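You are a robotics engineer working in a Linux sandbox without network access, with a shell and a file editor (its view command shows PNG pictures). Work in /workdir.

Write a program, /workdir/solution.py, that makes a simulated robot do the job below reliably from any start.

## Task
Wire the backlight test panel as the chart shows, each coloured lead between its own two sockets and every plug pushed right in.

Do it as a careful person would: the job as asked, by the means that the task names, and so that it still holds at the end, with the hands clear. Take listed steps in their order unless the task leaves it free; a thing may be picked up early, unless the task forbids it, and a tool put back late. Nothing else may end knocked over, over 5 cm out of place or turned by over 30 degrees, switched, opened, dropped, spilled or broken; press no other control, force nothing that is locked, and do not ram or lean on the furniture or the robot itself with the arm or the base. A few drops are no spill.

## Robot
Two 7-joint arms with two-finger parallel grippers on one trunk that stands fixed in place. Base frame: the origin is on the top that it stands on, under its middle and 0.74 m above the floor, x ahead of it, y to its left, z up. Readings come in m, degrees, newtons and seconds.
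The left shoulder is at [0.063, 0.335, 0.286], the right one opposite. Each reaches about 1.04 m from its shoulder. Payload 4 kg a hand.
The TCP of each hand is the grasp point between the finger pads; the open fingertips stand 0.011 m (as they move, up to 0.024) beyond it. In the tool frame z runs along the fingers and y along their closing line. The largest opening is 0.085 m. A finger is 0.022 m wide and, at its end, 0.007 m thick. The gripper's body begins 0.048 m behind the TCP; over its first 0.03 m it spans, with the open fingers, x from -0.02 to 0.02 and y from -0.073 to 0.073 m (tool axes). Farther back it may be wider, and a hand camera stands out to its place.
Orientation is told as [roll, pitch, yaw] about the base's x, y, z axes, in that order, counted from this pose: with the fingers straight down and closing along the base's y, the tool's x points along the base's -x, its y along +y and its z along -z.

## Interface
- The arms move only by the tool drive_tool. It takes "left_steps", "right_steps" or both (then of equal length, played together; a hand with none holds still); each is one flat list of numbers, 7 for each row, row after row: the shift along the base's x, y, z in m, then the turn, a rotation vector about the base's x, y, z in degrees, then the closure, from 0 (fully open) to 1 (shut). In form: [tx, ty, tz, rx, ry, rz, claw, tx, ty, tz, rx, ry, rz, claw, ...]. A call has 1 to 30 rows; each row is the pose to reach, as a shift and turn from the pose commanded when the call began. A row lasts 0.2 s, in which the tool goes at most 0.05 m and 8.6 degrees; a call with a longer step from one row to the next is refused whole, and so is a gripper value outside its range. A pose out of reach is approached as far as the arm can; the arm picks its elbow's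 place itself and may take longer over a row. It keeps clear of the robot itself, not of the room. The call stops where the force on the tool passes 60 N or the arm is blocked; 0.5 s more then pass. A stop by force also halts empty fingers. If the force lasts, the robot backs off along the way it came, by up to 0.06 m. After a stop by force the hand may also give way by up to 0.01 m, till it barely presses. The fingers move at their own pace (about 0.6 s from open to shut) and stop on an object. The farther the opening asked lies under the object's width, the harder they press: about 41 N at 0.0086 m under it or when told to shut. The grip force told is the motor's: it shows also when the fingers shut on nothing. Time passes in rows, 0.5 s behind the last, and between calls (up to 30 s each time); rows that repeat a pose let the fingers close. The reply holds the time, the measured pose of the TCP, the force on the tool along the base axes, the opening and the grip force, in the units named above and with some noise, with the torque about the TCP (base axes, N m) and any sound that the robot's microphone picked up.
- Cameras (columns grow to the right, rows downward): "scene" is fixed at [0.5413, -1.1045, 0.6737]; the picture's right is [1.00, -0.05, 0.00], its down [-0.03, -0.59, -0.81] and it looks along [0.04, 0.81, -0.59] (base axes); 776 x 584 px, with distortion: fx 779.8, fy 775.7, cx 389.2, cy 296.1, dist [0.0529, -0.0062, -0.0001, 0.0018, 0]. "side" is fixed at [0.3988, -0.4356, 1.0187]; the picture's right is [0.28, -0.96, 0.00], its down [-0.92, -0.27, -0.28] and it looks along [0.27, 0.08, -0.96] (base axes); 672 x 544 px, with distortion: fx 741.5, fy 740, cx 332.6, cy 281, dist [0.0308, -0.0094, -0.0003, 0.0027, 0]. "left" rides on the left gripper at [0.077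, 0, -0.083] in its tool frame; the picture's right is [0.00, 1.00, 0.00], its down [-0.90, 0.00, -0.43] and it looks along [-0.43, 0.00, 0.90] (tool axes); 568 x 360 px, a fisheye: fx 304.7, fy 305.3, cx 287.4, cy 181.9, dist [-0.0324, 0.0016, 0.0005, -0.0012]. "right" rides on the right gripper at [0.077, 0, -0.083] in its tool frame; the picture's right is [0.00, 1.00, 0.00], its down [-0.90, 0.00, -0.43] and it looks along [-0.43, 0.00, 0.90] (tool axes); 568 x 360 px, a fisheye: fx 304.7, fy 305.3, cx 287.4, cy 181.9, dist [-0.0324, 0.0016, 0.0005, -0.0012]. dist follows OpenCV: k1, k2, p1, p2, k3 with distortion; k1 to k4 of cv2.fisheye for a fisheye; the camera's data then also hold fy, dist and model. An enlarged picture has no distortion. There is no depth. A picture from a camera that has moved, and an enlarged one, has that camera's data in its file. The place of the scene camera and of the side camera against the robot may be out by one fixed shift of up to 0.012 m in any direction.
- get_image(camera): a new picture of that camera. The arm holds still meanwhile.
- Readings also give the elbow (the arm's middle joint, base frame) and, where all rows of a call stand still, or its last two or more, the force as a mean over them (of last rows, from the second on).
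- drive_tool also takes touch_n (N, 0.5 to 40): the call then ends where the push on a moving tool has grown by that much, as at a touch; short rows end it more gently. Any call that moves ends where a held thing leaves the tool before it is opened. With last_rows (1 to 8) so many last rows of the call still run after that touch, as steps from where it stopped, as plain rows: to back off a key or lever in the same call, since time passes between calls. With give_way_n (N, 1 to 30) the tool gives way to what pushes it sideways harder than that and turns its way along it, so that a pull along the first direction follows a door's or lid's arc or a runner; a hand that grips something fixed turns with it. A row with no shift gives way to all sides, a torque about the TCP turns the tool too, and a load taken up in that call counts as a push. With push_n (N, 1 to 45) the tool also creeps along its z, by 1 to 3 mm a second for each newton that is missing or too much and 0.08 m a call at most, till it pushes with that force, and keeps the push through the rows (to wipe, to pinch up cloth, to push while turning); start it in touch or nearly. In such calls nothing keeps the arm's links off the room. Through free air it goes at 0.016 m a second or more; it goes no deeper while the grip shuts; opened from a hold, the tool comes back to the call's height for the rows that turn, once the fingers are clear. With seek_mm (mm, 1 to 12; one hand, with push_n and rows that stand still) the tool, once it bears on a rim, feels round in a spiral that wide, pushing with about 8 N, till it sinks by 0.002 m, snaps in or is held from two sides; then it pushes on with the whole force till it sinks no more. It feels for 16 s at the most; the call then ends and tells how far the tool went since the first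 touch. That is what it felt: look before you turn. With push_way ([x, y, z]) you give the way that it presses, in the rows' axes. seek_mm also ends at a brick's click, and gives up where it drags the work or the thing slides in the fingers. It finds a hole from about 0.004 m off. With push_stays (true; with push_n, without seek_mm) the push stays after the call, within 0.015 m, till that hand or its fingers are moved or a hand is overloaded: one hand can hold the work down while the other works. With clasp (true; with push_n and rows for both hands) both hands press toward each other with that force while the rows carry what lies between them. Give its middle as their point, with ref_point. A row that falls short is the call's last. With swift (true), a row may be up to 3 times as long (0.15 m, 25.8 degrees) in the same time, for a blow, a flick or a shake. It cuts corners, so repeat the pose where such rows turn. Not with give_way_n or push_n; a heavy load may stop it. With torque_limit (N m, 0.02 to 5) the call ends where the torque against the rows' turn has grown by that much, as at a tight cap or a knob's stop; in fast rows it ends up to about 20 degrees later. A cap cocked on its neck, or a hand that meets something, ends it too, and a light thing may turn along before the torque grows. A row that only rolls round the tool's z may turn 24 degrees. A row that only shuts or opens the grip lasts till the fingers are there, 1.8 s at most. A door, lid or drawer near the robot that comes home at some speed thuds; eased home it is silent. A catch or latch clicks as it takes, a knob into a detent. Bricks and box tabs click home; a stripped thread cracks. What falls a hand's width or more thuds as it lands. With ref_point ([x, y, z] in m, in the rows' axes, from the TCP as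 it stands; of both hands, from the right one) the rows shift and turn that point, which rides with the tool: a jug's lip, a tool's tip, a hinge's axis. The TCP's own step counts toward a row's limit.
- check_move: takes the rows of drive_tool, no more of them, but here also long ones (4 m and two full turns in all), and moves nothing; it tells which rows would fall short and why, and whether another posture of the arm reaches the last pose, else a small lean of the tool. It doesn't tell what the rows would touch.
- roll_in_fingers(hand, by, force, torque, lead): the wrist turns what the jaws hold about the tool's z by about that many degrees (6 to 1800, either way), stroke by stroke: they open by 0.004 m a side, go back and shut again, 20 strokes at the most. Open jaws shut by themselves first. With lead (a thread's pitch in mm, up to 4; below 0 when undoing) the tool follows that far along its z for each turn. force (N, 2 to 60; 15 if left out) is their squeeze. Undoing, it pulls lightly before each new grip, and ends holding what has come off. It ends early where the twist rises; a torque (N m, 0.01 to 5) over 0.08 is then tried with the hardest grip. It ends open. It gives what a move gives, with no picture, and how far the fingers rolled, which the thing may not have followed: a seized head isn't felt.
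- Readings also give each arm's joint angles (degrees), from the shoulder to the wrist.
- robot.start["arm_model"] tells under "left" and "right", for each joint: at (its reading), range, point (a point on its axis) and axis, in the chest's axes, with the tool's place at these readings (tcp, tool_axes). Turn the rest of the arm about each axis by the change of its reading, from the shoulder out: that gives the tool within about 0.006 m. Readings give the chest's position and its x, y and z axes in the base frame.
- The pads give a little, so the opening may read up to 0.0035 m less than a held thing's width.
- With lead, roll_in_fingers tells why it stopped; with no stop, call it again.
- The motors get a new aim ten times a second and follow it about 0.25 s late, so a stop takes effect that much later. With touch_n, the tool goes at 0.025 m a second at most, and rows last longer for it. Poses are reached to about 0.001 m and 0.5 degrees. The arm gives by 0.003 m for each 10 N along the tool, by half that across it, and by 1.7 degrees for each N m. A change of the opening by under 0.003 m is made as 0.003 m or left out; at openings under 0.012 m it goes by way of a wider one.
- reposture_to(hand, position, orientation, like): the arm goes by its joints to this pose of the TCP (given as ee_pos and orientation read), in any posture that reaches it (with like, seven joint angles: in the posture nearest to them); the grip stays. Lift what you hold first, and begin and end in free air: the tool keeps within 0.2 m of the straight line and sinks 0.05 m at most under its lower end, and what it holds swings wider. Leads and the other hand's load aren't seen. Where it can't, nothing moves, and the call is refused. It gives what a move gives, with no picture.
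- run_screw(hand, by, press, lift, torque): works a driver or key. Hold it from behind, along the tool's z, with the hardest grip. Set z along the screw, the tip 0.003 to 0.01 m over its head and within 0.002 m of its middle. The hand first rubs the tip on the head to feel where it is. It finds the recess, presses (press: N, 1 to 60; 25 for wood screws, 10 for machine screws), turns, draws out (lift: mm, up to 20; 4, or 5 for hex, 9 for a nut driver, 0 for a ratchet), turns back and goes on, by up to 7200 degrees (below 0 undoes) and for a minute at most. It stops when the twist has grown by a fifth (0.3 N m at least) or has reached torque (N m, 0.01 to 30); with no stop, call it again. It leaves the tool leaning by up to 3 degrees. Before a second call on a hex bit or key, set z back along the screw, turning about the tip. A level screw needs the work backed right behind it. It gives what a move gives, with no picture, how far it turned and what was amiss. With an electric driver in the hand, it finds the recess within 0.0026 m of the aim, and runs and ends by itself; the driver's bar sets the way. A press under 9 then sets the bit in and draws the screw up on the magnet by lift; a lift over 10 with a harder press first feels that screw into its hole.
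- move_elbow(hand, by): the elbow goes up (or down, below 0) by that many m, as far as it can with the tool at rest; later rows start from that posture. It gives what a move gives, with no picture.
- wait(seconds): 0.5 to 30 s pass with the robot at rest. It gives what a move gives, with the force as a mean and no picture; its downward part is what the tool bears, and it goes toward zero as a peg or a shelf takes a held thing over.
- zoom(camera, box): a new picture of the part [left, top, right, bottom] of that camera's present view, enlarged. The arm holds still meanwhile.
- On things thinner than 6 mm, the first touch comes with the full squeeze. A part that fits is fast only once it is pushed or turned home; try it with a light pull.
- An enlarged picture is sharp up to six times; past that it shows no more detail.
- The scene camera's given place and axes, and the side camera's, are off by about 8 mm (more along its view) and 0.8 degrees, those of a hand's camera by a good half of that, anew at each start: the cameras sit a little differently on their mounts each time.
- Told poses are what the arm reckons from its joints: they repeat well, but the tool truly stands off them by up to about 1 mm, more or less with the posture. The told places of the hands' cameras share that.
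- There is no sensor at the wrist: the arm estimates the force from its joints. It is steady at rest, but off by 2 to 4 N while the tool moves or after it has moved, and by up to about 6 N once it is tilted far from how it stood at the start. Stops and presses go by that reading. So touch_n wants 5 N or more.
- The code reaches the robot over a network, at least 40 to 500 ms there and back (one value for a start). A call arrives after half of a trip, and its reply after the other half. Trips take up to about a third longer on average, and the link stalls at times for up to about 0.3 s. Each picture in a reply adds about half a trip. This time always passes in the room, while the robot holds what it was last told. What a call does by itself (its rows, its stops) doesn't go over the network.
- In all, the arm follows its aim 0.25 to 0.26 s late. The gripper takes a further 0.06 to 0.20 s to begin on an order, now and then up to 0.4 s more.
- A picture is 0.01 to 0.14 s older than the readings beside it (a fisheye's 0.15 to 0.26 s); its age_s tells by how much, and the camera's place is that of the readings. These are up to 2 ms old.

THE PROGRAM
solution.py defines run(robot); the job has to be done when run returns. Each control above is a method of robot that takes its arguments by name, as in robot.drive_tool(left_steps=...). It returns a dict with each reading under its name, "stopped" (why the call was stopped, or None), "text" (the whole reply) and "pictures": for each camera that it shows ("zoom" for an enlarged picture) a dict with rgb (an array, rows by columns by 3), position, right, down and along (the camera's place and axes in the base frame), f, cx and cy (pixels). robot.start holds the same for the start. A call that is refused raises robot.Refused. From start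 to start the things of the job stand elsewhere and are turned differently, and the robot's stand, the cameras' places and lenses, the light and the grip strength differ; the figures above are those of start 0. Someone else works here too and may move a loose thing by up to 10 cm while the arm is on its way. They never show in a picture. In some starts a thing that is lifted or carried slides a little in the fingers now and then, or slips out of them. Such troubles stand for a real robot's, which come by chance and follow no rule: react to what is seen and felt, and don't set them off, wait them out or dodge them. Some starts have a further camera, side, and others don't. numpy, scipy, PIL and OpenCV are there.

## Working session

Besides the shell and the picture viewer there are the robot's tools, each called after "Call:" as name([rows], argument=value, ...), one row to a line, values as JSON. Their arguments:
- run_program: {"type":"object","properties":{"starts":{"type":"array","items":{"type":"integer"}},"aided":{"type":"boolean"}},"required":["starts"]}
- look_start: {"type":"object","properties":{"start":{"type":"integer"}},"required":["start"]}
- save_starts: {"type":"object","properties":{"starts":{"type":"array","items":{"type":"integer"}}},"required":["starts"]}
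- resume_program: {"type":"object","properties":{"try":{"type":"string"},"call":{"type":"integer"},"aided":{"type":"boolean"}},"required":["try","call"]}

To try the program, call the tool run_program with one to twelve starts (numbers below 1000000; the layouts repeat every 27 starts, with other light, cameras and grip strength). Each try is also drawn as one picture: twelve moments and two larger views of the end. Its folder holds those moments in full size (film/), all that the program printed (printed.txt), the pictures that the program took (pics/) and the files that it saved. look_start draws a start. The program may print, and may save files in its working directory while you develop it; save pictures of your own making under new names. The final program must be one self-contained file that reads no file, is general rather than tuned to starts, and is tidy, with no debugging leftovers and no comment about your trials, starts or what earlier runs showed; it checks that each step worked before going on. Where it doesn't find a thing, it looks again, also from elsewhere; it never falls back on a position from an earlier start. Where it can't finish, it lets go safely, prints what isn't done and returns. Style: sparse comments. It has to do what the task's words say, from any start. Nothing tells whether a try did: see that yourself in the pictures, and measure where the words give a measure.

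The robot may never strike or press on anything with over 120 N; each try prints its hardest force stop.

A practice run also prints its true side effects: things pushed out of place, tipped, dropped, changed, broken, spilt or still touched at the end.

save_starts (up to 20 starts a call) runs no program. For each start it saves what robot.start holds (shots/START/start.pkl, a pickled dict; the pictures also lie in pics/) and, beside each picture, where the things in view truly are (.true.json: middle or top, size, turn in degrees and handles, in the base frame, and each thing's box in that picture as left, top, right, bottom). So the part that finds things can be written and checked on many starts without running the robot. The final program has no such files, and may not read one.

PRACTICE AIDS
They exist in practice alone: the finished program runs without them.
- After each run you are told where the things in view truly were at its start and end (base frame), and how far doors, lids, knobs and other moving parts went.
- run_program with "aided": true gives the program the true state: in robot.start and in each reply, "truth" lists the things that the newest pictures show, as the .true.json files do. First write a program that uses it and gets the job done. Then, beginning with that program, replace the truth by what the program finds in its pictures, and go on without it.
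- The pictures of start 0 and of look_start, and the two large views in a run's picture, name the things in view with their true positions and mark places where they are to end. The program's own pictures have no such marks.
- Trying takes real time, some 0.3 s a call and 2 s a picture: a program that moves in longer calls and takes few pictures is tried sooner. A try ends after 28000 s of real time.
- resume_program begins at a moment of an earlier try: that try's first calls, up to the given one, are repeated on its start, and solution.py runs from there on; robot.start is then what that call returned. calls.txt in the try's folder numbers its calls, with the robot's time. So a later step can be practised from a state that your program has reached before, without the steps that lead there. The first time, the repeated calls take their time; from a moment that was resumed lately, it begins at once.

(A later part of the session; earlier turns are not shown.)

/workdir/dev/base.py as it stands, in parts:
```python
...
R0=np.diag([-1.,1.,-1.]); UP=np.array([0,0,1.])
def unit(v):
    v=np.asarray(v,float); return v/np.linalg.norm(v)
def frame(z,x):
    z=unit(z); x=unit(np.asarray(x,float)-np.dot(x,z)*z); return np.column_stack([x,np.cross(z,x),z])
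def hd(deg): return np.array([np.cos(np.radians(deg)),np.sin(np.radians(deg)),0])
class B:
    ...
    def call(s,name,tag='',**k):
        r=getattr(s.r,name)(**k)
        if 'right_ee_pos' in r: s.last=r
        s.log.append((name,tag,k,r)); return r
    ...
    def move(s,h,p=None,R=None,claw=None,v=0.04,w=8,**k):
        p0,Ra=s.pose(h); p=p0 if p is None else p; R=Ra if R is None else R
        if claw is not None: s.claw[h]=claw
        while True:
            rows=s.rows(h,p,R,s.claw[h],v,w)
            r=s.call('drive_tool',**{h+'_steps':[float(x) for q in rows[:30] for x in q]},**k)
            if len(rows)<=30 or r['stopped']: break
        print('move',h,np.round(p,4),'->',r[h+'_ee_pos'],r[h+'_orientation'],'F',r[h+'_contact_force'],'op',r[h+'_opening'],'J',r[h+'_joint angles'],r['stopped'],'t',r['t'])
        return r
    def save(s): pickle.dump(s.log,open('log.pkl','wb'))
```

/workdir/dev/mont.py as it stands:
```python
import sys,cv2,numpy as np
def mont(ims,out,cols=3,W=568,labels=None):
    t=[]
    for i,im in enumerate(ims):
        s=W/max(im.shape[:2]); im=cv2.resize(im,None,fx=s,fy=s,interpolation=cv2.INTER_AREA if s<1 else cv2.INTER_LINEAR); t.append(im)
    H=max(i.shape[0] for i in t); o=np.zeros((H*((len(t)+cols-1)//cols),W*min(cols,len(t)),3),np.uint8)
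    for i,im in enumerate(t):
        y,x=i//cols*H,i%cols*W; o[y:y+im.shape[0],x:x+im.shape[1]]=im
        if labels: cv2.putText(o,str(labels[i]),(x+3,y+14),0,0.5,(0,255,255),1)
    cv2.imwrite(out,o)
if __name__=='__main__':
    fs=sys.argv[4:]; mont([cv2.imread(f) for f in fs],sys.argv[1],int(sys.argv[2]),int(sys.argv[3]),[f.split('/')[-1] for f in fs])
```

```bash
cd /workdir; cat >> dev/base.py <<'E'
def rotm(a,t):
    K=np.array([[0,-a[2],a[1]],[a[2],0,-a[0]],[-a[1],a[0],0]]); return np.eye(3)+np.sin(t)*K+(1-np.cos(t))*K@K
class Kin:
    def __init__(s,m,chest):
        s.at=np.array(m['at']); s.rng=np.array(m['range']); s.pt=np.array(m['point'])+chest; s.ax=np.array([unit(a) for a in m['axis']]); s.tcp=np.array(m['tcp'])+chest; s.R=np.array(m['tool_axes']).T
    def fk(s,q):
        R=np.eye(3); t=np.zeros(3); P=[];A=[]
        for a,p,d in zip(s.ax,s.pt,np.radians(q-s.at)):
            P.append(R@p+t); A.append(R@a); Ri=rotm(a,d); t=t+R@(p-Ri@p); R=R@Ri
        return R@s.tcp+t,R@s.R,np.array(P),np.array(A)
    def ik(s,p,R,q,it=60,null=0.0):
        q=np.array(q,float); mid=s.rng.mean(1); half=np.ptp(s.rng,axis=1)/2
        for i in range(it):
            x,Rc,P,A=s.fk(q); e=np.r_[p-x,0.3*cv2.Rodrigues(R@Rc.T)[0].ravel()]
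            if np.linalg.norm(e)<3e-4 and (not null or i>it-10): return q,True
            J=np.vstack([np.cross(A,x-P).T,0.3*A.T]); Ji=J.T@np.linalg.inv(J@J.T+1e-4*np.eye(6)); dq=Ji@e
            if null and i<it-10: dq+=(np.eye(7)-Ji@J)@(-null*((q-mid)/half)**7)
            dq*=min(1,0.4/np.abs(dq).max()); q=np.clip(q+np.degrees(dq),s.rng[:,0],s.rng[:,1])
        return q,False
def project(p,X):
    d=np.asarray(X)-p['position']; z=d@p['along']; x=d@p['right']/z; y=d@p['down']/z
    if p.get('model')=='fisheye':
        r=np.hypot(x,y)+1e-12; t=np.arctan(r); k=p['dist']; g=t*(1+k[0]*t**2+k[1]*t**4+k[2]*t**6+k[3]*t**8)/r; x,y=x*g,y*g
    elif 'dist' in p:
        k=p['dist']; r2=x*x+y*y; g=1+k[0]*r2+k[1]*r2**2; x,y=x*g+2*k[2]*x*y+k[3]*(r2+2*x*x),y*g+k[2]*(r2+2*y*y)+2*k[3]*x*y
    return np.stack([p['cx']+p['f']*x,p['cy']+p.get('fy',p['f'])*y],-1)
def zoom_at(b,cam,X,half,tag=''):
    p=b.call('get_image',camera=cam)['pictures'][cam]; b.log.pop()
    X=np.asarray(X); uv=project(p,np.array([X+half*d for d in(p['right'],-p['right'],p['down'],-p['down'])])); H,W=p['rgb'].shape[:2]
    box=[int(max(0,uv[:,0].min())),int(max(0,uv[:,1].min())),int(min(W,uv[:,0].max())),int(min(H,uv[:,1].max()))]
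    try: r=b.call('zoom',tag=tag or cam,camera=cam,box=box)
    except Exception as e: print('zoom fail',box,e); return
    r['state']={k:v for k,v in b.last.items() if k not in('pictures','truth')}
    return r['pictures']['zoom']
CAM=np.array([0.077,0,-0.083]); CR=np.array([[0,1,0],[-0.9025,0,-0.4307],[-0.4307,0,0.9025]]).T
def view(target,eye,down):
    z=unit(np.asarray(target)-eye); y=unit(np.asarray(down,float)-np.dot(down,z)*z); R=np.column_stack([np.cross(y,z),y,z])@CR.T
    return np.asarray(eye)-R@CAM,R
E
cat > dev/t2.py <<'E'
import sys; sys.path.insert(0,'dev')
from base import *
np.set_printoptions(suppress=True,linewidth=150)
d=pickle.load(open('shots/0/start.pkl','rb')); K=Kin(d['arm_model']['right'],np.array(d['chest position']))
front=hd(-135)
def grasp(a,up,al,side):
    al=np.radians(al); z=np.cos(al)*a-np.sin(al)*up; return frame(z,side*a)
for side,al in((1,50),(-1,62)):
  print('side',side)
  for name,p,R in [('insL',[0.57,-0.2,0.07],grasp(-UP,front,al,side)),('insR',[0.83,-0.45,0.07],grasp(-UP,front,al,side))]+[(f'pick{y}',P,grasp(hd(y),UP,al,side)) for P,ys in(([0.44,-0.24,0.02],(110,135,160,180,225)),([0.75,-0.55,0.02],(-135,-90,-70,-45,-20,20))) for y in ys]:
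    out=[]
    for j5,j6 in((0,70),(150,-70),(-150,-70)):
        for j7 in(-150,0,150):
            q,ok=K.ik(np.array(p),R,[0,45,0,80,j5,j6,j7],null=0.3)
            if ok and not any(np.abs(q-o).max()<50 for o in out): out.append(q)
    print(name,*[o.round().astype(int) for o in out])
E
python3 dev/t2.py
cat > dev/e2.py <<'E'
def run(robot):
    b=B(robot)
    try:
        T=[t for t in robot.start['truth'] if 'panel' in t['name']][0]
        front=hd(T['yaw']-90); row=hd(T['yaw']); c=np.array(T['centre']); c[2]=0.045; c=c+front*0.035
        # left hand views
        for eye,dn in [(c-row*0.25+front*0.1+UP*0.32,hd(0)),(c-row*0.2+front*0.2+UP*0.25,hd(40)),(c-row*0.22+front*0.15+UP*0.3,hd(100))]:
            p,R=view(c-row*0.03,eye,dn); b.move('left',p,R); zoom_at(b,'left',c-row*0.03,0.19,'calL')
        p,R=view([0.55,-0.45,0.25],np.array([0.45,-0.1,0.27]),UP); b.move('left',p+[0,0.15,0.05],R)
        for eye,dn in [(c+front*0.15+UP*0.28,hd(45)),(c+front*0.25+UP*0.15,hd(45)),(c+front*0.14+row*0.15+UP*0.25,hd(100)),(c+front*0.10+row*0.05+UP*0.36,hd(140)),(c+front*0.14-row*0.13+UP*0.25,hd(30))]:
            p,R=view(c,eye,dn); b.move('right',p,R); zoom_at(b,'right',c,0.2,'calR')
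            zoom_at(b,'right',c-row*0.1,0.09,'calR');zoom_at(b,'right',c+row*0.1,0.09,'calR')
        b.move('right',[0.55,-0.45,0.18],frame(-UP,hd(196)),claw=0.86)
        p,R=view([0.55,-0.45,0.25],np.array([0.45,-0.1,0.27]),UP); b.move('left',p,R)
        zoom_at(b,'left',[0.55,-0.45,0.27],0.14,'side')
        zoom_at(b,'right',[0.55,-0.45,0.17],0.03,'fingers')
        b.move('right',[0.55,-0.45,0.18],frame(-UP,hd(286)),claw=0.86)
        zoom_at(b,'left',[0.55,-0.45,0.27],0.14,'side')
    finally: b.save()
E
cat dev/base.py dev/e2.py > solution.py
```

```text
side 1
insL [-45  66 -58 125 -16 -21 -95] [ -10   46   -4  126 -124   43   -6] [ 30  59  54 128  61 -83 146] [-50  79 -73 125 134  32 122]
insR [-36  74 -31  49 -25  47 -89] [-23  70   7  50 114 -60 106] [ -45   95  -96   49 -120  -56   53]
pick110 [-44  68 -53 103  17  46 103] [  0  53  18 105 127 -65 -14] [ -52   87  -79  103 -129  -62 -107]
pick135 [  27   72   62   92  -64  102 -170] [-35  72 -56  89  25  68 113] [ 14  60  33  91 133 -82  -3] [ -41   88  -80   89 -133  -80  -86]
pick160 [  31   74   60   81  -54  102 -161] [-25  76 -58  78  32  84 126] [ 24  66  42  81 137 -92  10] [ -28   84  -72   78 -137  -91  -63]
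pick180 [  36   74   59   77  -46  100 -152] [-16  76 -57  74  37  93 138] [ 33  71  50  76 140 -96  23] [ -18   79  -63   74 -138  -96  -45]
pick225 [  51   71   54   81  -28   84 -130] [ -3  77 -60  78  55 102 161] [ 56  81  72  81 138 -92  62] [   2   69  -44   78 -136  -93  -12]
pick-135
pick-90 [   2   75   11   41   32   67 -102] [ 17  92  93  42 124 -74 110] [  -9   77  -26   40 -112  -77   68]
pick-70 [   1   66   10   65   44   42 -100] [ 24  84  75  66 129 -46 137] [ -12   68  -21   64 -106  -57   69]
pick-45 [  1  59  16  83  59  13 -96] [  9  62  32  84  -4   8 -42] [  24   78   69   84   92  -32 -161] [ 11  63  36  84 155  -8 157] [-13  59  -9  83 -94 -28  70]
pick-20 [  0  59  28  90  63 -18 -81] [-15  56   3  90  -2  -6  -1] [-28  58 -18  89 -60 -15  68] [ -33   61  -28   89  115   21 -102] [   1   60   31   91 -116   19   96]
pick20 [-25  61   8  77 106 -37 -72] [-48  67 -36  76  -2  18  61] [-33  61  -6  77 -61  29 103] [ -53   73  -51   76 -143  -21 -149]
side -1
insL [ -43   68  -44  128 -145   34 -138] [-47  72 -50 128  27 -30  54] [  23   67   48  130 -127  100  157] [-59 102 -82 127 141  38 -43]
insR [-46  85 -57  52  -8  42  93] [-30  74  -4  53 109 -59 -62] [ -49  101  -99   51 -128  -50 -116]
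pick110 [-30  53 -35 109   3  36 -69] [ -8  46  -2 110 145 -43 146] [ -47   79  -77  108 -122  -58   62]
pick135 [-24  56 -36  98  11  52 -57] [  37   72   72  101  111  -97 -168] [  1  49   3  99 154 -56 156] [ -39   81  -78   98 -126  -73   86]
pick160 [-17  59 -37  91  19  64 -44] [ 24  55  33  93 -36  72   5] [  40   73   71   93  119  -96 -154] [  7  52   4  92 164 -64 167] [ -30   80  -75   90 -128  -83  108]
pick180 [-11  60 -37  87  24  70 -32] [ 28  56  32  89 -29  73  15] [  45   74   71   90  125  -94 -143] [ -23   78  -72   87 -127  -89  124]
pick225 [19 52 -5 91 16 64 12] [  59   77   76   93  130  -84 -109] [  19   52   -4   91 -165  -64 -167] [ -12   76  -70   90 -117  -96  154]
pick-135
pick-90 [-7 73 -4 39 34 69 83] [ 12  87  86  41 120 -77 -64] [ -15   77  -36   38 -115  -77 -104]
pick-70 [-12  66 -10  57  45  52  92] [ 18  83  79  59 118 -60 -35] [ -21   70  -34   57 -112  -62  -97]
pick-45 [  20   83   81   74  -85   56 -171] [-21  61 -20  71  58  37 106] [ 15  72  61  73 115 -41   4] [ -27   65  -33   71 -108  -45  -80]
pick-20 [   5   64   45   78  -73   36 -133] [-38  66 -42  76  74  36 127] [  2  62  39  78 114 -31  44] [ -38   65  -42   76 -106  -35  -53]
pick20 [ -28   61   -3   67  -30   36 -111] [-13  63  29  68 114 -49  87] [ -52   82  -72   66 -111  -50   11]
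```

Call:
run_program(starts=[0], aided=true)

```text
start 0: the program ran to its end; ended at 46 s after 54 calls; force stops 0; side effects: none; picture: runs/004_start0/film.png
truly, at the start (base frame, m): red patch lead middle [0.633, -0.456, 0.003]; red banana plug middle [0.506, -0.33, 0.006], turned 121.0 degrees; red banana plug middle [0.759, -0.582, 0.006], turned 126.0 degrees; yellow patch lead middle [0.651, -0.374, 0.003]; yellow banana plug middle [0.521, -0.252, 0.006], turned 155.0 degrees; yellow banana plug middle [0.781, -0.496, 0.006], turned 162.0 degrees; green patch lead middle [0.516, -0.398, 0.003]; green banana plug middle [0.402, -0.261, 0.006], turned 116.0 degrees; green banana plug middle [0.63, -0.536, 0.006], turned 111.0 degrees; blue patch lead middle [0.57, -0.362, 0.003]; blue banana plug middle [0.44, -0.24, 0.006], turned 161.0 degrees; blue banana plug middle [0.7, -0.484, 0.006], turned 169.0 degrees; wiring chart middle [0.857, -0.166, 0.133], turned -46.0 degrees; backlight test panel middle [0.726, -0.301, 0.028], turned -46.0 degrees
truly, at the end (base frame, m): red patch lead middle [0.633, -0.456, 0.003]; red banana plug middle [0.506, -0.33, 0.006], turned 121.0 degrees; red banana plug middle [0.759, -0.582, 0.006], turned 126.0 degrees; yellow patch lead middle [0.651, -0.374, 0.003]; yellow banana plug middle [0.521, -0.252, 0.006], turned 155.0 degrees; yellow banana plug middle [0.781, -0.496, 0.006], turned 162.0 degrees; green patch lead middle [0.516, -0.398, 0.003]; green banana plug middle [0.402, -0.261, 0.006], turned 116.0 degrees; green banana plug middle [0.63, -0.536, 0.006], turned 111.0 degrees; blue patch lead middle [0.57, -0.362, 0.003]; blue banana plug middle [0.44, -0.24, 0.006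], turned 161.0 degrees; blue banana plug middle [0.7, -0.484, 0.006], turned 169.0 degrees; backlight test panel middle [0.726, -0.301, 0.028], turned -46.0 degrees; wiring chart middle [0.857, -0.166, 0.133], turned -46.0 degrees; green lithium cell middle [0.906, -0.654, 0.038], turned -70.0 degrees; green lithium cell middle [0.937, -0.623, 0.038], turned -33.0 degrees
move left [ 0.5437 -0.2338  0.297 ] -> [0.5439, -0.2333, 0.2989] [-15.7, -8.3, 2.4] F [0.2, 0.2, 0.0] op 0.0853 J [44.2, 55.4, -18.2, 23.4, 12.5, 84.6, 127.1] None t 2.7
move left [ 0.5104 -0.2898  0.2372] -> [0.5101, -0.2899, 0.2356] [-32.3, -8.7, 45.3] F [-0.1, 0.7, -0.1] op 0.0853 J [60.5, 47.1, 1.0, 57.2, 20.0, 47.6, 67.3] None t 6.1
move left [ 0.5055 -0.2471  0.2558] -> [0.5056, -0.2475, 0.2556] [-43.7, 28.2, 75.7] F [-0.6, -1.3, -0.1] op 0.0853 J [71.7, 35.7, 22.3, 90.5, 11.1, 7.3, 23.2] None t 8.9
move left [ 0.4802 -0.0555  0.3478] -> [0.4803, -0.0553, 0.3471] [0.3, -61.2, -74.3] F [-0.4, -1.4, 0.6] op 0.0853 J [60.6, 21.9, 54.3, 112.7, 87.8, -65.1, 116.8] None t 13.9
move right [ 0.6506 -0.3729  0.2457] -> [0.6498, -0.3732, 0.2464] [-0.5, -2.6, 44.7] F [-0.3, -0.7, 2.1] op 0.0853 J [-0.3, 40.0, 10.5, 59.9, -8.6, 78.7, -125.5] None t 17.2
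move right [ 0.5993 -0.4217  0.1683] -> [0.6007, -0.4211, 0.1681] [-2.3, -33.6, 46.3] F [1.1, -2.6, -0.1] op 0.0853 J [-37.7, 34.6, -16.6, 98.9, -35.3, 39.3, -83.3] None t 21.2
move right [ 0.6959 -0.4365  0.2324] -> [0.6959, -0.4369, 0.2324] [-7.4, -13.2, 101.6] F [0.2, -0.1, -0.2] op 0.0853 J [-21.0, 51.2, -12.2, 43.4, -5.6, 84.9, -65.5] None t 26.0
move right [ 0.6479 -0.3797  0.3052] -> [0.647, -0.3801, 0.3049] [-16.9, 18.7, 134.7] F [0.2, -0.7, -0.8] op 0.0853 J [-18.6, 23.4, -18.9, 84.2, 9.3, 48.7, -44.3] None t 29.5
move right [ 0.5971 -0.3081  0.226 ] -> [0.5978, -0.3084, 0.2264] [-20.4, -6.0, 32.1] F [-0.9, -0.2, -0.5] op 0.0853 J [22.4, 26.6, 15.6, 92.0, 12.6, 49.4, -165.4] None t 34.8
move right [ 0.55 -0.45  0.18] -> [0.5501, -0.4484, 0.18] [-0.2, -0.2, 16.4] F [-1.0, 0.0, 0.8] op 0.0115 J [-5.8, 32.7, 12.6, 86.4, -7.7, 61.5, -143.5] None t 38.7
move left [ 0.4802 -0.2055  0.2978] -> [0.4807, -0.2061, 0.2992] [0.0, -61.1, -74.0] F [-1.3, -0.8, 1.3] op 0.0853 J [69.9, 35.1, 47.8, 102.8, 72.7, -54.5, 112.9] None t 40.2
move right [ 0.55 -0.45  0.18] -> [0.5499, -0.4508, 0.1797] [0.3, 0.2, 105.7] F [0.3, -0.3, 1.1] op 0.0115 J [-20.5, 33.7, -10.9, 85.1, 7.1, 62.1, -66.3] None t 45.2
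```

```bash
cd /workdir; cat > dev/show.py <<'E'
import sys,pickle; sys.path.insert(0,'dev')
from mont import mont
L=pickle.load(open(sys.argv[1]+'/log.pkl','rb')); tags=sys.argv[4:]
S=[(i,t,r) for i,(n,t,k,r) in enumerate(L) if r['pictures'] and (not tags or t in tags or str(i) in tags)]
mont([list(r['pictures'].values())[0]['rgb'][:,:,::-1].copy() for i,t,r in S],'out/a.jpg',int(sys.argv[2]),int(sys.argv[3]),[f'{i} {t}' for i,t,r in S])
E
python3 dev/show.py runs/004_start0 3 568 side fingers
```

```text
(no output)
```

View /workdir/out/a.jpg

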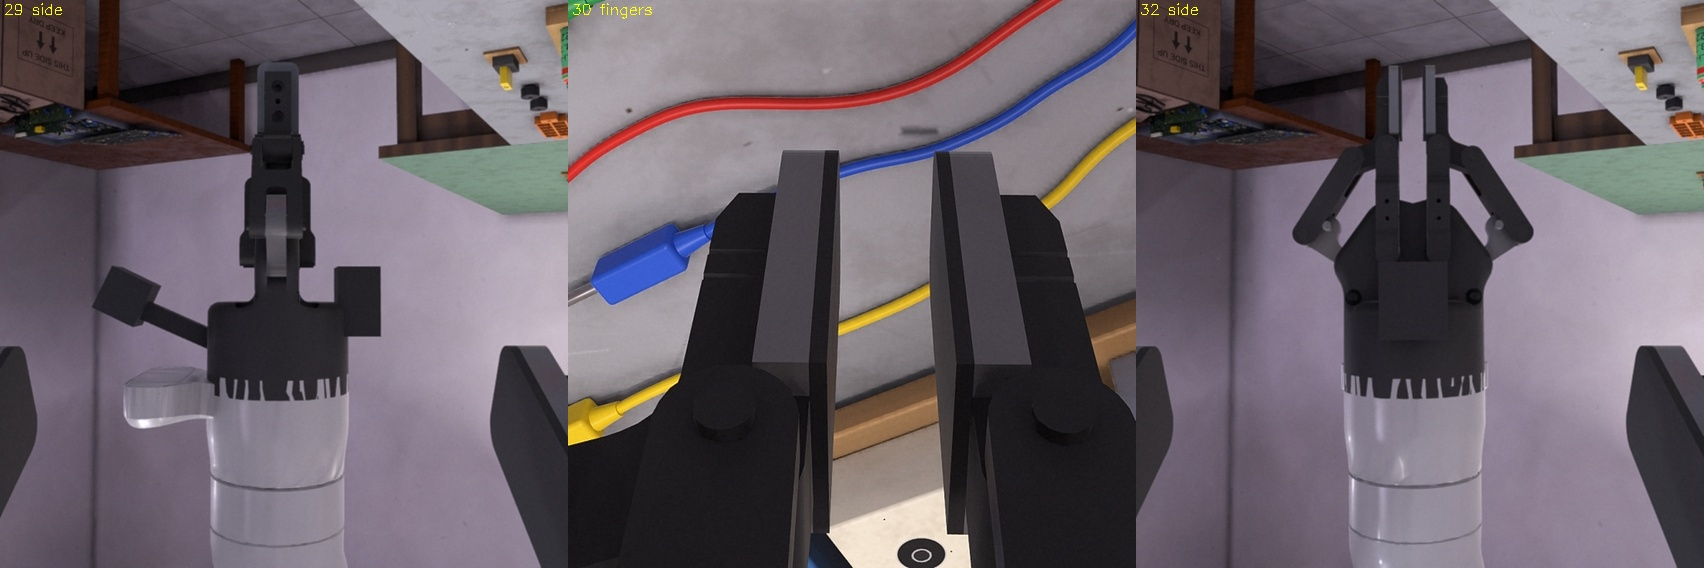

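```bash
cd /workdir
cat > dev/t3.py <<'E'
import sys; sys.path.insert(0,'dev')
from base import *
from scipy.optimize import least_squares
np.set_printoptions(suppress=True,linewidth=150,precision=4)
L=pickle.load(open('runs/004_start0/log.pkl','rb'))
def rect(p,o,ex,ey,W,H,s):
    u,v=np.meshgrid(np.arange(W)-(W-1)/2,np.arange(H)-(H-1)/2); X=o+u[...,None]*s*ex+v[...,None]*s*ey
    m=project(p,X).astype(np.float32); return cv2.remap(p['rgb'],m[...,0],m[...,1],cv2.INTER_CUBIC)
c=np.array([0.726,-0.301,0.045]); ex=hd(-46); ey=hd(-136); c=c+ey*0.032
U=np.array([m+d for m in(-.15,-.05,.05,.15) for d in(-.022,.022)])
s=0.0002; g=np.arange(-27,28)*s; rr=np.hypot(*np.meshgrid(g,g)); tpl=np.exp(-0.5*((rr-0.0027)/0.0005)**2).astype(np.float32)
obs=[];tiles=[]
for i,(n,t,k,r) in enumerate(L):
    if t not in('calL','calR'): continue
    p=r['pictures']['zoom']; h='left' if t=='calL' else 'right'; st=r['state']
    R=Rot.from_euler('xyz',st[h+'_orientation'],degrees=True).as_matrix()@R0; C=np.column_stack([p['right'],p['down'],p['along']])
    print(i,t,p['f'],R.T@(p['position']-st[h+'_ee_pos']),Rot.from_matrix(CR.T@R.T@C).as_rotvec(degrees=True),end=' ')
    for j,u in enumerate(U):
        im=rect(p,c+u*ex,ex,ey,201,201,s); m=cv2.matchTemplate(im.min(2).astype(np.float32),tpl,cv2.TM_CCOEFF_NORMED); y,x=np.unravel_index(m[1:-1,1:-1].argmax(),m[1:-1,1:-1].shape); x+=1;y+=1
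        print('%.2f'%m[y,x],end=' ')
        if m[y,x]<0.7: continue
        dx=(m[y,x+1]-m[y,x-1])/2/(2*m[y,x]-m[y,x+1]-m[y,x-1]); dy=(m[y+1,x]-m[y-1,x])/2/(2*m[y,x]-m[y+1,x]-m[y-1,x])
        X=c+u*ex+(x+dx+27-100)*s*ex+(y+dy+27-100)*s*ey
        obs.append((i,h,j,p,project(p,X)))
    print()
def fix(p,e):
    C=np.column_stack([p['right'],p['down'],p['along']]); C2=C@Rot.from_rotvec(e[3:6]).as_matrix()
    return dict(p,position=p['position']+C@e[:3],right=C2[:,0],down=C2[:,1],along=C2[:,2],f=p['f']*(1+e[6]))
for free,ff in((0,0),(1,0),(1,1)):
  def res(x,show=False):
    E={'left':x[:7]*np.r_[np.ones(6),ff],'right':x[7:14]*np.r_[np.ones(6),ff]}; out=[]
    UU=np.array([m*(1+x[18]*free)+d*(1+x[19]*free) for m in(-.15,-.05,.05,.15) for d in(-.022,.022)])
    for i,h,j,p,uv in obs:
        X=x[14:17]+UU[j]*hd(x[17]); out.append((project(fix(p,E[h]),X)-uv)/p['f']*((X-p['position'])@p['along'])*1000)
    out=np.array(out)
    if show:
        for i in sorted({o[0] for o in obs}): m=np.array([o[0]==i for o in obs]); print(i,m.sum(),out[m].mean(0).round(2),out[m].std(0).round(2),end=' | ')
    return np.r_[out.ravel(),0.2*x[:14]/np.tile([.004]*3+[.008]*3+[.01],2)]
  r=least_squares(res,np.r_[np.zeros(14),c,-46,0,0],x_scale='jac'); x=r.x
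  print('\nrms',np.sqrt((r.fun**2).mean()),'L',x[:3]*1e3,np.degrees(x[3:6]),x[6],'R',x[7:10]*1e3,np.degrees(x[10:13]),x[13],x[14:])
res(x,True)
E
python3 dev/t3.py
```

```text
1 calL 555.2 [ 0.0775  0.0006 -0.0833] [ 0.0669 -0.0664  0.0835] 0.83 0.89 0.77 0.84 0.65 0.73 0.61 0.83 
3 calL 488.8 [ 0.077  -0.     -0.0838] [ 0.0603 -0.0896  0.0364] 0.83 0.89 0.74 0.81 0.64 0.69 0.52 0.76 
5 calL 524.9 [ 0.0771  0.0001 -0.0835] [ 0.0809 -0.0483  0.081 ] 0.85 0.92 0.80 0.85 0.68 0.77 0.62 0.82 
8 calR 387.6 [ 0.0769 -0.0001 -0.0823] [ 0.1129 -0.0889  0.0375] 0.78 0.90 0.80 0.89 0.81 0.89 0.79 0.89 
9 calR 920.6 [ 0.0769 -0.0001 -0.0822] [ 0.1196 -0.0818  0.0422] 0.79 0.81 0.80 0.79 0.00 0.00 0.00 0.00 
10 calR 920.6 [ 0.0769 -0.0001 -0.0823] [ 0.1182 -0.0854  0.0427] 0.00 0.00 0.00 0.00 0.81 0.81 0.78 0.79 
12 calR 342.7 [ 0.0774  0.0002 -0.0825] [ 0.0059 -0.0765  0.0205] 0.60 0.85 0.61 0.80 0.74 0.80 0.63 0.81 
13 calR 825.0 [ 0.0774  0.0002 -0.0826] [ 0.0048 -0.0782  0.013 ] 0.79 0.84 0.73 0.78 0.00 0.00 0.00 0.00 
14 calR 826.1 [ 0.0774  0.0002 -0.0826] [ 0.0065 -0.08    0.012 ] 0.00 0.00 0.00 0.00 0.80 0.78 0.77 0.82 
16 calR 395.2 [ 0.0773  0.0004 -0.082 ] [0.0551 0.0021 0.0536] 0.64 0.86 0.75 0.89 0.80 0.89 0.81 0.84 
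17 calR 1101.7 [ 0.0772  0.0004 -0.0821] [0.0551 0.0021 0.0508] 0.81 0.82 0.79 0.79 0.41 0.00 0.00 0.00 
18 calR 792.1 [ 0.0772  0.0004 -0.0821] [ 0.0619 -0.0024  0.0463] 0.00 0.00 0.00 0.80 0.80 0.78 0.78 0.77 
20 calR 478.8 [ 0.0768 -0.0002 -0.0831] [ 0.0233 -0.0688  0.11  ] 0.69 0.88 0.77 0.87 0.79 0.86 0.74 0.85 
21 calR 1164.2 [ 0.0768 -0.0001 -0.0828] [-0.0083 -0.0675  0.1379] 0.67 0.78 0.79 0.79 0.00 0.00 0.00 0.00 
22 calR 1072.0 [ 0.0768 -0.0001 -0.0827] [-0.0083 -0.0672  0.1401] 0.00 0.00 0.00 0.00 0.78 0.78 0.75 0.76 
24 calR 382.2 [ 0.0767  0.0007 -0.0823] [ 0.0544 -0.1105 -0.0234] 0.81 0.87 0.82 0.88 0.82 0.87 0.63 0.86 
25 calR 775.2 [ 0.0767  0.0006 -0.0823] [ 0.0513 -0.0996 -0.0406] 0.78 0.77 0.78 0.78 0.00 0.00 0.00 0.00 
26 calR 1049.9 [ 0.0767  0.0006 -0.0824] [ 0.0417 -0.1037 -0.0358] 0.00 0.00 0.00 0.00 0.80 0.79 0.77 0.81 

rms 0.17014268095973012 L [ 5.67    2.442  -7.0724] [-0.1027 -0.2341  0.501 ] -1.91779688637902e-20 R [-1.5253 -0.3379  0.3319] [-0.1689 -0.5485 -0.1192] -2.825120104864802e-21 [  0.7043  -0.3221   0.0423 -46.4037   0.       0.    ]

rms 0.17013047465223854 L [ 5.6706  2.4439 -7.1171] [-0.1026 -0.2338  0.5012] 1.164932518284695e-22 R [-1.5264 -0.3376  0.2952] [-0.1688 -0.5484 -0.119 ] -3.139160517696637e-22 [  0.7043  -0.3221   0.0423 -46.4039   0.0001  -0.    ]

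rms 0.16989920066155761 L [ 5.5641  2.4682 -6.638 ] [-0.1008 -0.2178  0.5029] -0.0017135555676793257 R [-1.531  -0.2901  0.4023] [-0.1621 -0.5489 -0.1159] -0.0007546905579317826 [  0.7043  -0.3221   0.0424 -46.4078   0.0004   0.0003]
1 6 [-0.39  0.06] [0.2  0.08] | 3 5 [ 0.1  -0.17] [0.09 0.02] | 5 6 [0.31 0.08] [0.03 0.15] | 8 8 [0.23 0.08] [0.06 0.04] | 9 4 [0.16 0.01] [0.05 0.03] | 10 4 [ 0.09 -0.06] [0.04 0.04] | 12 5 [0.02 0.17] [0.12 0.09] | 13 4 [-0.25 -0.18] [0.12 0.06] | 14 4 [-0.09 -0.01] [0.04 0.05] | 16 7 [-0.    0.19] [0.02 0.19] | 17 4 [-0.18 -0.01] [0.03 0.07] | 18 5 [-0.06 -0.1 ] [0.02 0.11] | 20 7 [0.03 0.03] [0.03 0.05] | 21 3 [-0.24 -0.27] [0.03 0.04] | 22 4 [-0.09 -0.19] [0.02 0.01] | 24 7 [0.01 0.11] [0.04 0.05] | 25 4 [-0.   -0.15] [0.04 0.03] | 26 4 [ 0.09 -0.03] [0.03 0.03] | 
```

```bash
cd /workdir
cat > dev/e3.py <<'E'
RC=np.array([0.7043,-0.3221,0.0423]); row=hd(-46.4); front=hd(-136.4)
U=np.array([m+d for m in(-.15,-.05,.05,.15) for d in(-.022,.022)])
def grasp(o,a,up,al=65,d=0.0245,h=0.0012):
    al=np.radians(al); z=np.cos(al)*a-np.sin(al)*up; R=frame(z,-a)
    return o-d*a+(h-0.006)*up-0.011*R[:,0]-0.024*z,R
def plugs(b,col):
    T=b.call('get_image',tag='side',camera='side')['truth']; print([t for t in T if col in t['name'] and 'cell' not in t['name'] or 'panel' in t['name']])
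    return T
def obs(b,k):
    S=RC+U[k]*row; eye=RC+row*min(U[k]-0.25,-0.2)+front*0.03+UP*0.18
    p,R=view(S+UP*0.02,eye,row); b.move('left',p,R)
def one(b,cen,yaw,k):
    a=hd(yaw); o=np.array(cen)+a*0.0105
    p,R=grasp(o,a,UP)
    b.move('right',p+UP*0.15,R,claw=0.68); b.move('right',p+UP*0.04,R); zoom_at(b,'right',cen,0.04,'pre')
    b.move('right',p,R,v=0.01); b.move('right',claw=1); b.call('wait',seconds=0.5); print(b.last['right_opening'],b.last['right_grasp_force'],b.last['right_contact_force'])
    zoom_at(b,'right',cen,0.03,'grip')
    b.move('right',p+UP*0.14,R,v=0.02)
    S=RC+U[k]*row
    p,R=grasp(S,-UP,front)
    b.move('right',p+UP*0.1,R,v=0.02); obs(b,k); b.move('right',p+UP*0.025,R,v=0.02)
    zoom_at(b,'right',S+UP*0.03,0.03,'hov'); zoom_at(b,'left',S+UP*0.03,0.045,'hov'); b.call('get_image',tag='sc',camera='scene')
    print([t for t in b.last['truth'] if 'plug' in t['name'] and t['centre'][2]>0.03],S)
    for z in (0.018,0.014,0.010,0.006,0.003,0,-0.002,-0.004):
        r=b.move('right',p+UP*z,R,v=0.002); print('   ',r['right_ft_torque'],[t for t in r['truth'] if 'plug' in t['name'] and np.linalg.norm(t['centre']-S)<0.04],[l for l in r['text'].split('\n') if not l.startswith(('left','right','chest','t:'))])
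    zoom_at(b,'left',S+UP*0.02,0.045,'in')
    b.move('right',p,R); b.move('right',claw=0.72); b.move('right',p-R[:,2]*0.05,R,v=0.01); b.move('right',p-R[:,2]*0.12+UP*0.05,R,v=0.02)
    zoom_at(b,'left',S+UP*0.02,0.045,'in'); b.call('get_image',tag='sc',camera='scene')
    b.move('right',p-R[:,2]*0.12+UP*0.2,R)
def run(robot):
    b=B(robot)
    try:
        one(b,[0.781,-0.496,0.006],-18,6)
        plugs(b,'yellow')
    finally: b.save()
E
cat dev/base.py dev/e3.py > solution.py
```

```text
(no output)
```

Call:
run_program(starts=[0], aided=true)

```text
start 0: the program ran to its end; ended at 195 s after 184 calls; force stops 0; side effects: none; picture: runs/005_start0/film.png
truly, at the start (base frame, m): red patch lead middle [0.633, -0.456, 0.003]; red banana plug middle [0.506, -0.33, 0.006], turned 121.0 degrees; red banana plug middle [0.759, -0.582, 0.006], turned 126.0 degrees; yellow patch lead middle [0.651, -0.374, 0.003]; yellow banana plug middle [0.521, -0.252, 0.006], turned 155.0 degrees; yellow banana plug middle [0.781, -0.496, 0.006], turned 162.0 degrees; green patch lead middle [0.516, -0.398, 0.003]; green banana plug middle [0.402, -0.261, 0.006], turned 116.0 degrees; green banana plug middle [0.63, -0.536, 0.006], turned 111.0 degrees; blue patch lead middle [0.57, -0.362, 0.003]; blue banana plug middle [0.44, -0.24, 0.006], turned 161.0 degrees; blue banana plug middle [0.7, -0.484, 0.006], turned 169.0 degrees; wiring chart middle [0.857, -0.166, 0.133], turned -46.0 degrees; backlight test panel middle [0.726, -0.301, 0.028], turned -46.0 degrees
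truly, at the end (base frame, m): red patch lead middle [0.633, -0.456, 0.003]; red banana plug middle [0.506, -0.33, 0.006], turned 121.0 degrees; red banana plug middle [0.759, -0.582, 0.006], turned 126.0 degrees; yellow patch lead middle [0.681, -0.338, 0.037]; yellow banana plug middle [0.527, -0.279, 0.007], turned -5.0 degrees; yellow banana plug middle [0.751, -0.467, 0.015], turned -84.0 degrees; green patch lead middle [0.516, -0.398, 0.003]; green banana plug middle [0.402, -0.261, 0.006], turned 116.0 degrees; green banana plug middle [0.63, -0.536, 0.006], turned 111.0 degrees; blue patch lead middle [0.57, -0.362, 0.003]; blue banana plug middle [0.44, -0.24, 0.006], turned 161.0 degrees; blue banana plug middle [0.7, -0.484, 0.006], turned 169.0 degrees; backlight test panel middle [0.726, -0.301, 0.028], turned -46.0 degrees; wiring chart middle [0.857, -0.166, 0.133], turned -46.0 degrees; green lithium cell middle [0.937, -0.623, 0.038], turned -33.0 degrees; green lithium cell middle [0.906, -0.654, 0.038], turned -70.0 degrees
 [48.4, 24.9, -68.7] F [1.0, -3.0, -0.7] op 0.012 J [-13.7, 56.0, 25.5, 83.0, -89.4, 66.7, -175.4] None t 166.6
    [0.31, -0.12, 0.48] [] []
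move right [ 0.7769 -0.4297  0.07  ] -> [0.7383, -0.4245, 0.1154] [49.3, 26.5, -69.9] F [0.7, -2.1, 0.1] op 0.012 J [-15.1, 56.2, 23.3, 84.0, -90.4, 65.7, -175.0] None t 175.3
    [0.03, 0.01, 0.42] [] []
move right [ 0.7769 -0.4297  0.067 ] -> [0.738, -0.4237, 0.1109] [49.7, 28.9, -71.7] F [0.5, -1.7, -0.6] op 0.012 J [-18.5, 56.0, 17.3, 84.9, -89.5, 62.3, -175.4] None t 181.8
    [0.24, -0.04, 0.36] [] []
move right [ 0.7769 -0.4297  0.065 ] -> [0.7378, -0.4228, 0.1086] [50.1, 30.3, -72.5] F [0.0, -1.8, -1.2] op 0.012 J [-19.1, 56.4, 16.4, 85.4, -90.5, 62.2, -175.2] None t 186.2
    [0.31, -0.42, 0.49] [] []
move right [ 0.7769 -0.4297  0.063 ] -> [0.7379, -0.423, 0.1072] [50.5, 31.2, -72.8] F [0.7, -2.8, -2.0] op 0.012 J [-21.5, 56.4, 12.4, 85.5, -89.3, 60.2, -175.1] None t 188.4
    [0.31, -0.2, 0.48] [] []
move right [ 0.7769 -0.4297  0.067 ] -> [0.738, -0.4228, 0.1069] [50.5, 31.2, -72.7] F [0.8, -2.8, -2.0] op 0.012 J [-21.5, 56.4, 12.4, 85.5, -89.3, 60.2, -175.1] None t 189.8
move right [ 0.738  -0.4228  0.1069] -> [0.738, -0.4227, 0.107] [50.5, 31.2, -73.2] F [0.9, -2.2, -1.9] op 0.0239 J [-21.4, 56.2, 12.4, 86.0, -89.8, 59.8, -174.8] None t 190.9
move right [ 0.7441 -0.4609  0.0881] -> [0.7379, -0.4227, 0.1069] [50.5, 31.2, -73.2] F [0.9, -2.2, -1.9] op 0.0239 J [-21.4, 56.2, 12.4, 86.0, -89.8, 59.8, -174.8] None t 191.8
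move right [ 0.6982 -0.5047  0.1677] -> [0.7379, -0.4228, 0.1069] [50.5, 31.2, -73.2] F [0.9, -2.3, -1.9] op 0.0239 J [-21.4, 56.2, 12.4, 86.0, -89.8, 59.8, -174.8] None t 192.7
move right [ 0.6982 -0.5047  0.3177] -> [0.7379, -0.4228, 0.1069] [50.5, 31.2, -73.2] F [0.9, -2.3, -1.9] op 0.0239 J [-21.4, 56.2, 12.4, 86.0, -89.8, 59.8, -174.8] None t 194.5
[{'name': 'yellow patch lead', 'centre': [0.681, -0.338, 0.037], 'corners': [[0.553, -0.282, 0.009], [0.753, -0.443, 0.027], [0.754, -0.392, 0.048], [0.553, -0.282, 0.009]], 'top_z': 0.056}, {'name': 'yellow banana plug', 'centre': [0.527, -0.279, 0.007], 'size': [0.012, 0.012, 0.057], 'yaw': -5.0, 'tilt': 86, 'foot_top_z': [-0.001, 0.015]}, {'name': 'yellow banana plug', 'centre': [0.751, -0.467, 0.015], 'size': [0.012, 0.012, 0.057], 'yaw': -84.0, 'tilt': 62, 'foot_top_z': [-0.005, 0.034]}, {'name': 'backlight test panel', 'centre': [0.726, -0.301, 0.028], 'size': [0.41, 0.124, 0.056], 'yaw': -46.0, 'tilt': 0, 'foot_top_z': [0.0, 0.056]}]
```

```bash
cd /workdir; head -12 runs/005_start0/printed.txt | cut -c1-220; python3 - <<'E'
import pickle
L=pickle.load(open('runs/005_start0/log.pkl','rb'))
for i in (0,9,10,-2):
    print(i,L[i][0],[l for l in L[i][3]['text'].split('\n') if not l.startswith(('left_','chest','t:','right_'))])
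E
python3 dev/show.py runs/005_start0 3 480 pre grip sc
```

```text
move right [ 0.7675 -0.4916  0.1776] -> [0.7678, -0.4913, 0.1773] [-0.1, -24.9, -18.0] F [-1.4, 0.5, -1.3] op 0.0273 J [2.1, 48.2, 29.4, 66.4, -27.6, 46.2, -169.0] None t 3.0
move right [ 0.7675 -0.4916  0.0676] -> [0.7673, -0.4921, 0.0682] [-0.1, -25.0, -18.0] F [-1.1, -0.3, -2.4] op 0.0273 J [1.7, 56.0, 27.6, 72.6, -35.9, 33.5, -161.9] None t 4.5
move right [ 0.7675 -0.4916  0.0276] -> [0.7672, -0.4917, 0.027] [-0.1, -25.0, -18.0] F [-1.8, -0.3, -0.1] op 0.0273 J [0.8, 59.4, 25.4, 73.3, -37.8, 29.1, -159.9] None t 6.7
move right [ 0.7672 -0.4917  0.027 ] -> [0.7672, -0.4918, 0.027] [0.0, -25.0, -18.0] F [-1.8, -0.1, 0.1] op 0.012 J [0.8, 59.4, 25.4, 73.3, -37.8, 29.1, -159.9] None t 7.8
0.012 40.4 [-1.7, -0.1, 0.1]
move right [ 0.7675 -0.4916  0.1676] -> [0.7673, -0.4917, 0.1684] [-0.1, -25.0, -18.0] F [-1.2, -0.2, -0.5] op 0.012 J [4.0, 49.4, 33.5, 67.4, -32.7, 46.0, -165.8] None t 11.8
move right [ 0.7769 -0.4297  0.167 ] -> [0.7701, -0.4768, 0.1675] [17.6, -9.7, -42.7] F [-0.4, -1.5, -0.4] op 0.012 J [8.2, 70.6, 86.3, 54.8, -90.3, 89.9, -175.2] None t 14.3
move left [ 0.6241 -0.2767  0.2048] -> [0.6235, -0.2769, 0.2052] [13.1, -37.0, -54.3] F [-0.2, -0.3, -0.4] op 0.0853 J [44.6, 55.1, -17.5, 52.1, 39.4, 41.1, 157.3] None t 16.7
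move right [ 0.7769 -0.4297  0.092 ] -> [0.77, -0.477, 0.1678] [17.6, -9.7, -42.7] F [-0.3, -1.5, -0.3] op 0.012 J [8.1, 70.6, 86.2, 54.7, -90.2, 89.9, -175.2] None t 17.6
[{'name': 'yellow banana plug', 'centre': [0.784, -0.479, 0.144], 'size': [0.012, 0.012, 0.057], 'yaw': -87.0, 'tilt': 76, 'foot_top_z': [0.13, 0.158]}] [ 0.7925713 -0.414794   0.0423   ]
move right [ 0.7769 -0.4297  0.085 ] -> [0.7422, -0.426, 0.1334] [45.7, 17.5, -64.1] F [-0.2, -2.8, -0.5] op 0.012 J [-5.8, 56.8, 39.2, 79.9, -90.0, 72.7, -174.9] None t 126.2
    [0.17, -0.03, 0.57] [] []
0 drive_tool ["right joints allow a turn about the tool's z of: [20.0, -360.0]"]
9 drive_tool ["left joints allow a turn about the tool's z of: [20.0, -360.0]"]
10 drive_tool ['right hand out of reach, approached as far as the arm can: row 1 (row 1: joint 7 at its end (1 is at the shoulder); short by 0.006 m and 8.0 degrees)', "right joints allow a turn about the tool's z of: [0.0, -350.0]"]
-2 drive_tool ['right hand out of reach, approached as far as the arm can: row 1 (row 1: joint 7 at its end (1 is at the shoulder); short by 0.033 m and 7.0 degrees)', "right joints allow a turn about the tool's z of: [0.0, -350.0]"]
```

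View /workdir/out/a.jpg

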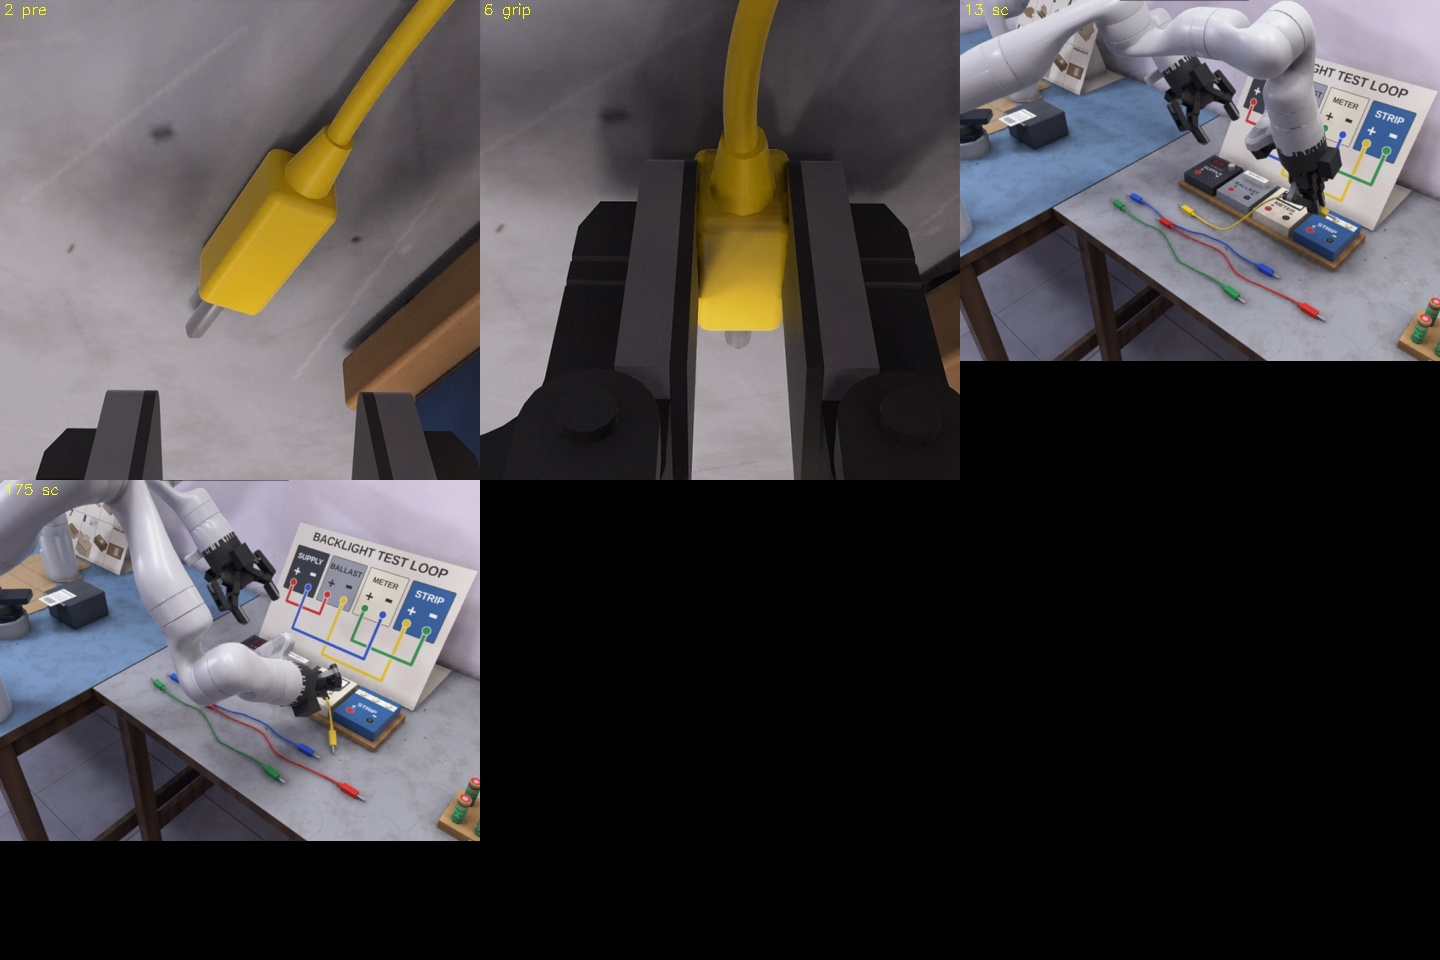

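```bash
cd /workdir
python3 - <<'E'
s=open('dev/base.py').read()
s=s.replace("if len(rows)<=30 or r['stopped']: break","if 'out of reach' in r['text']: print('OUT OF REACH',[l for l in r['text'].split('\\n') if 'out of' in l]); break\n            if len(rows)<=30 or r['stopped']: break")
open('dev/base.py','w').write(s)
s=open('dev/e3.py').read()
s=s.replace("b.move('right',p+UP*0.15,R,claw=0.68);","repost(b,p+UP*0.15,R); b.move('right',claw=0.68);")
s=s.replace("def one(","""KK={}
def repost(b,p,R):
    K=KK['k']; best=None
    for j7 in(-60,40,140):
        q,ok=K.ik(p,R,[-10,50,-10,80,0,50,j7],null=0.15)
        c=abs(q[6]-50)
        if ok and (best is None or c<best[0]): best=c,q
    r=b.call('reposture_to',hand='right',position=list(map(float,p)),orientation=list(map(float,Rot.from_matrix(R@R0).as_euler('xyz',degrees=True))),like=list(map(float,best[1])))
    print('repost',best[1].round(),r['right_joint angles'],r['right_ee_pos'],p,r['t'])
def one(""")
s=s.replace("-18,6)","-43.5,6)").replace("    b=B(robot)\n","    b=B(robot); KK['k']=Kin(robot.start['arm_model']['right'],np.array(robot.start['chest position']))\n")
open('dev/e3.py','w').write(s)
E
cat dev/base.py dev/e3.py > solution.py
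```

```text
(no output)
```

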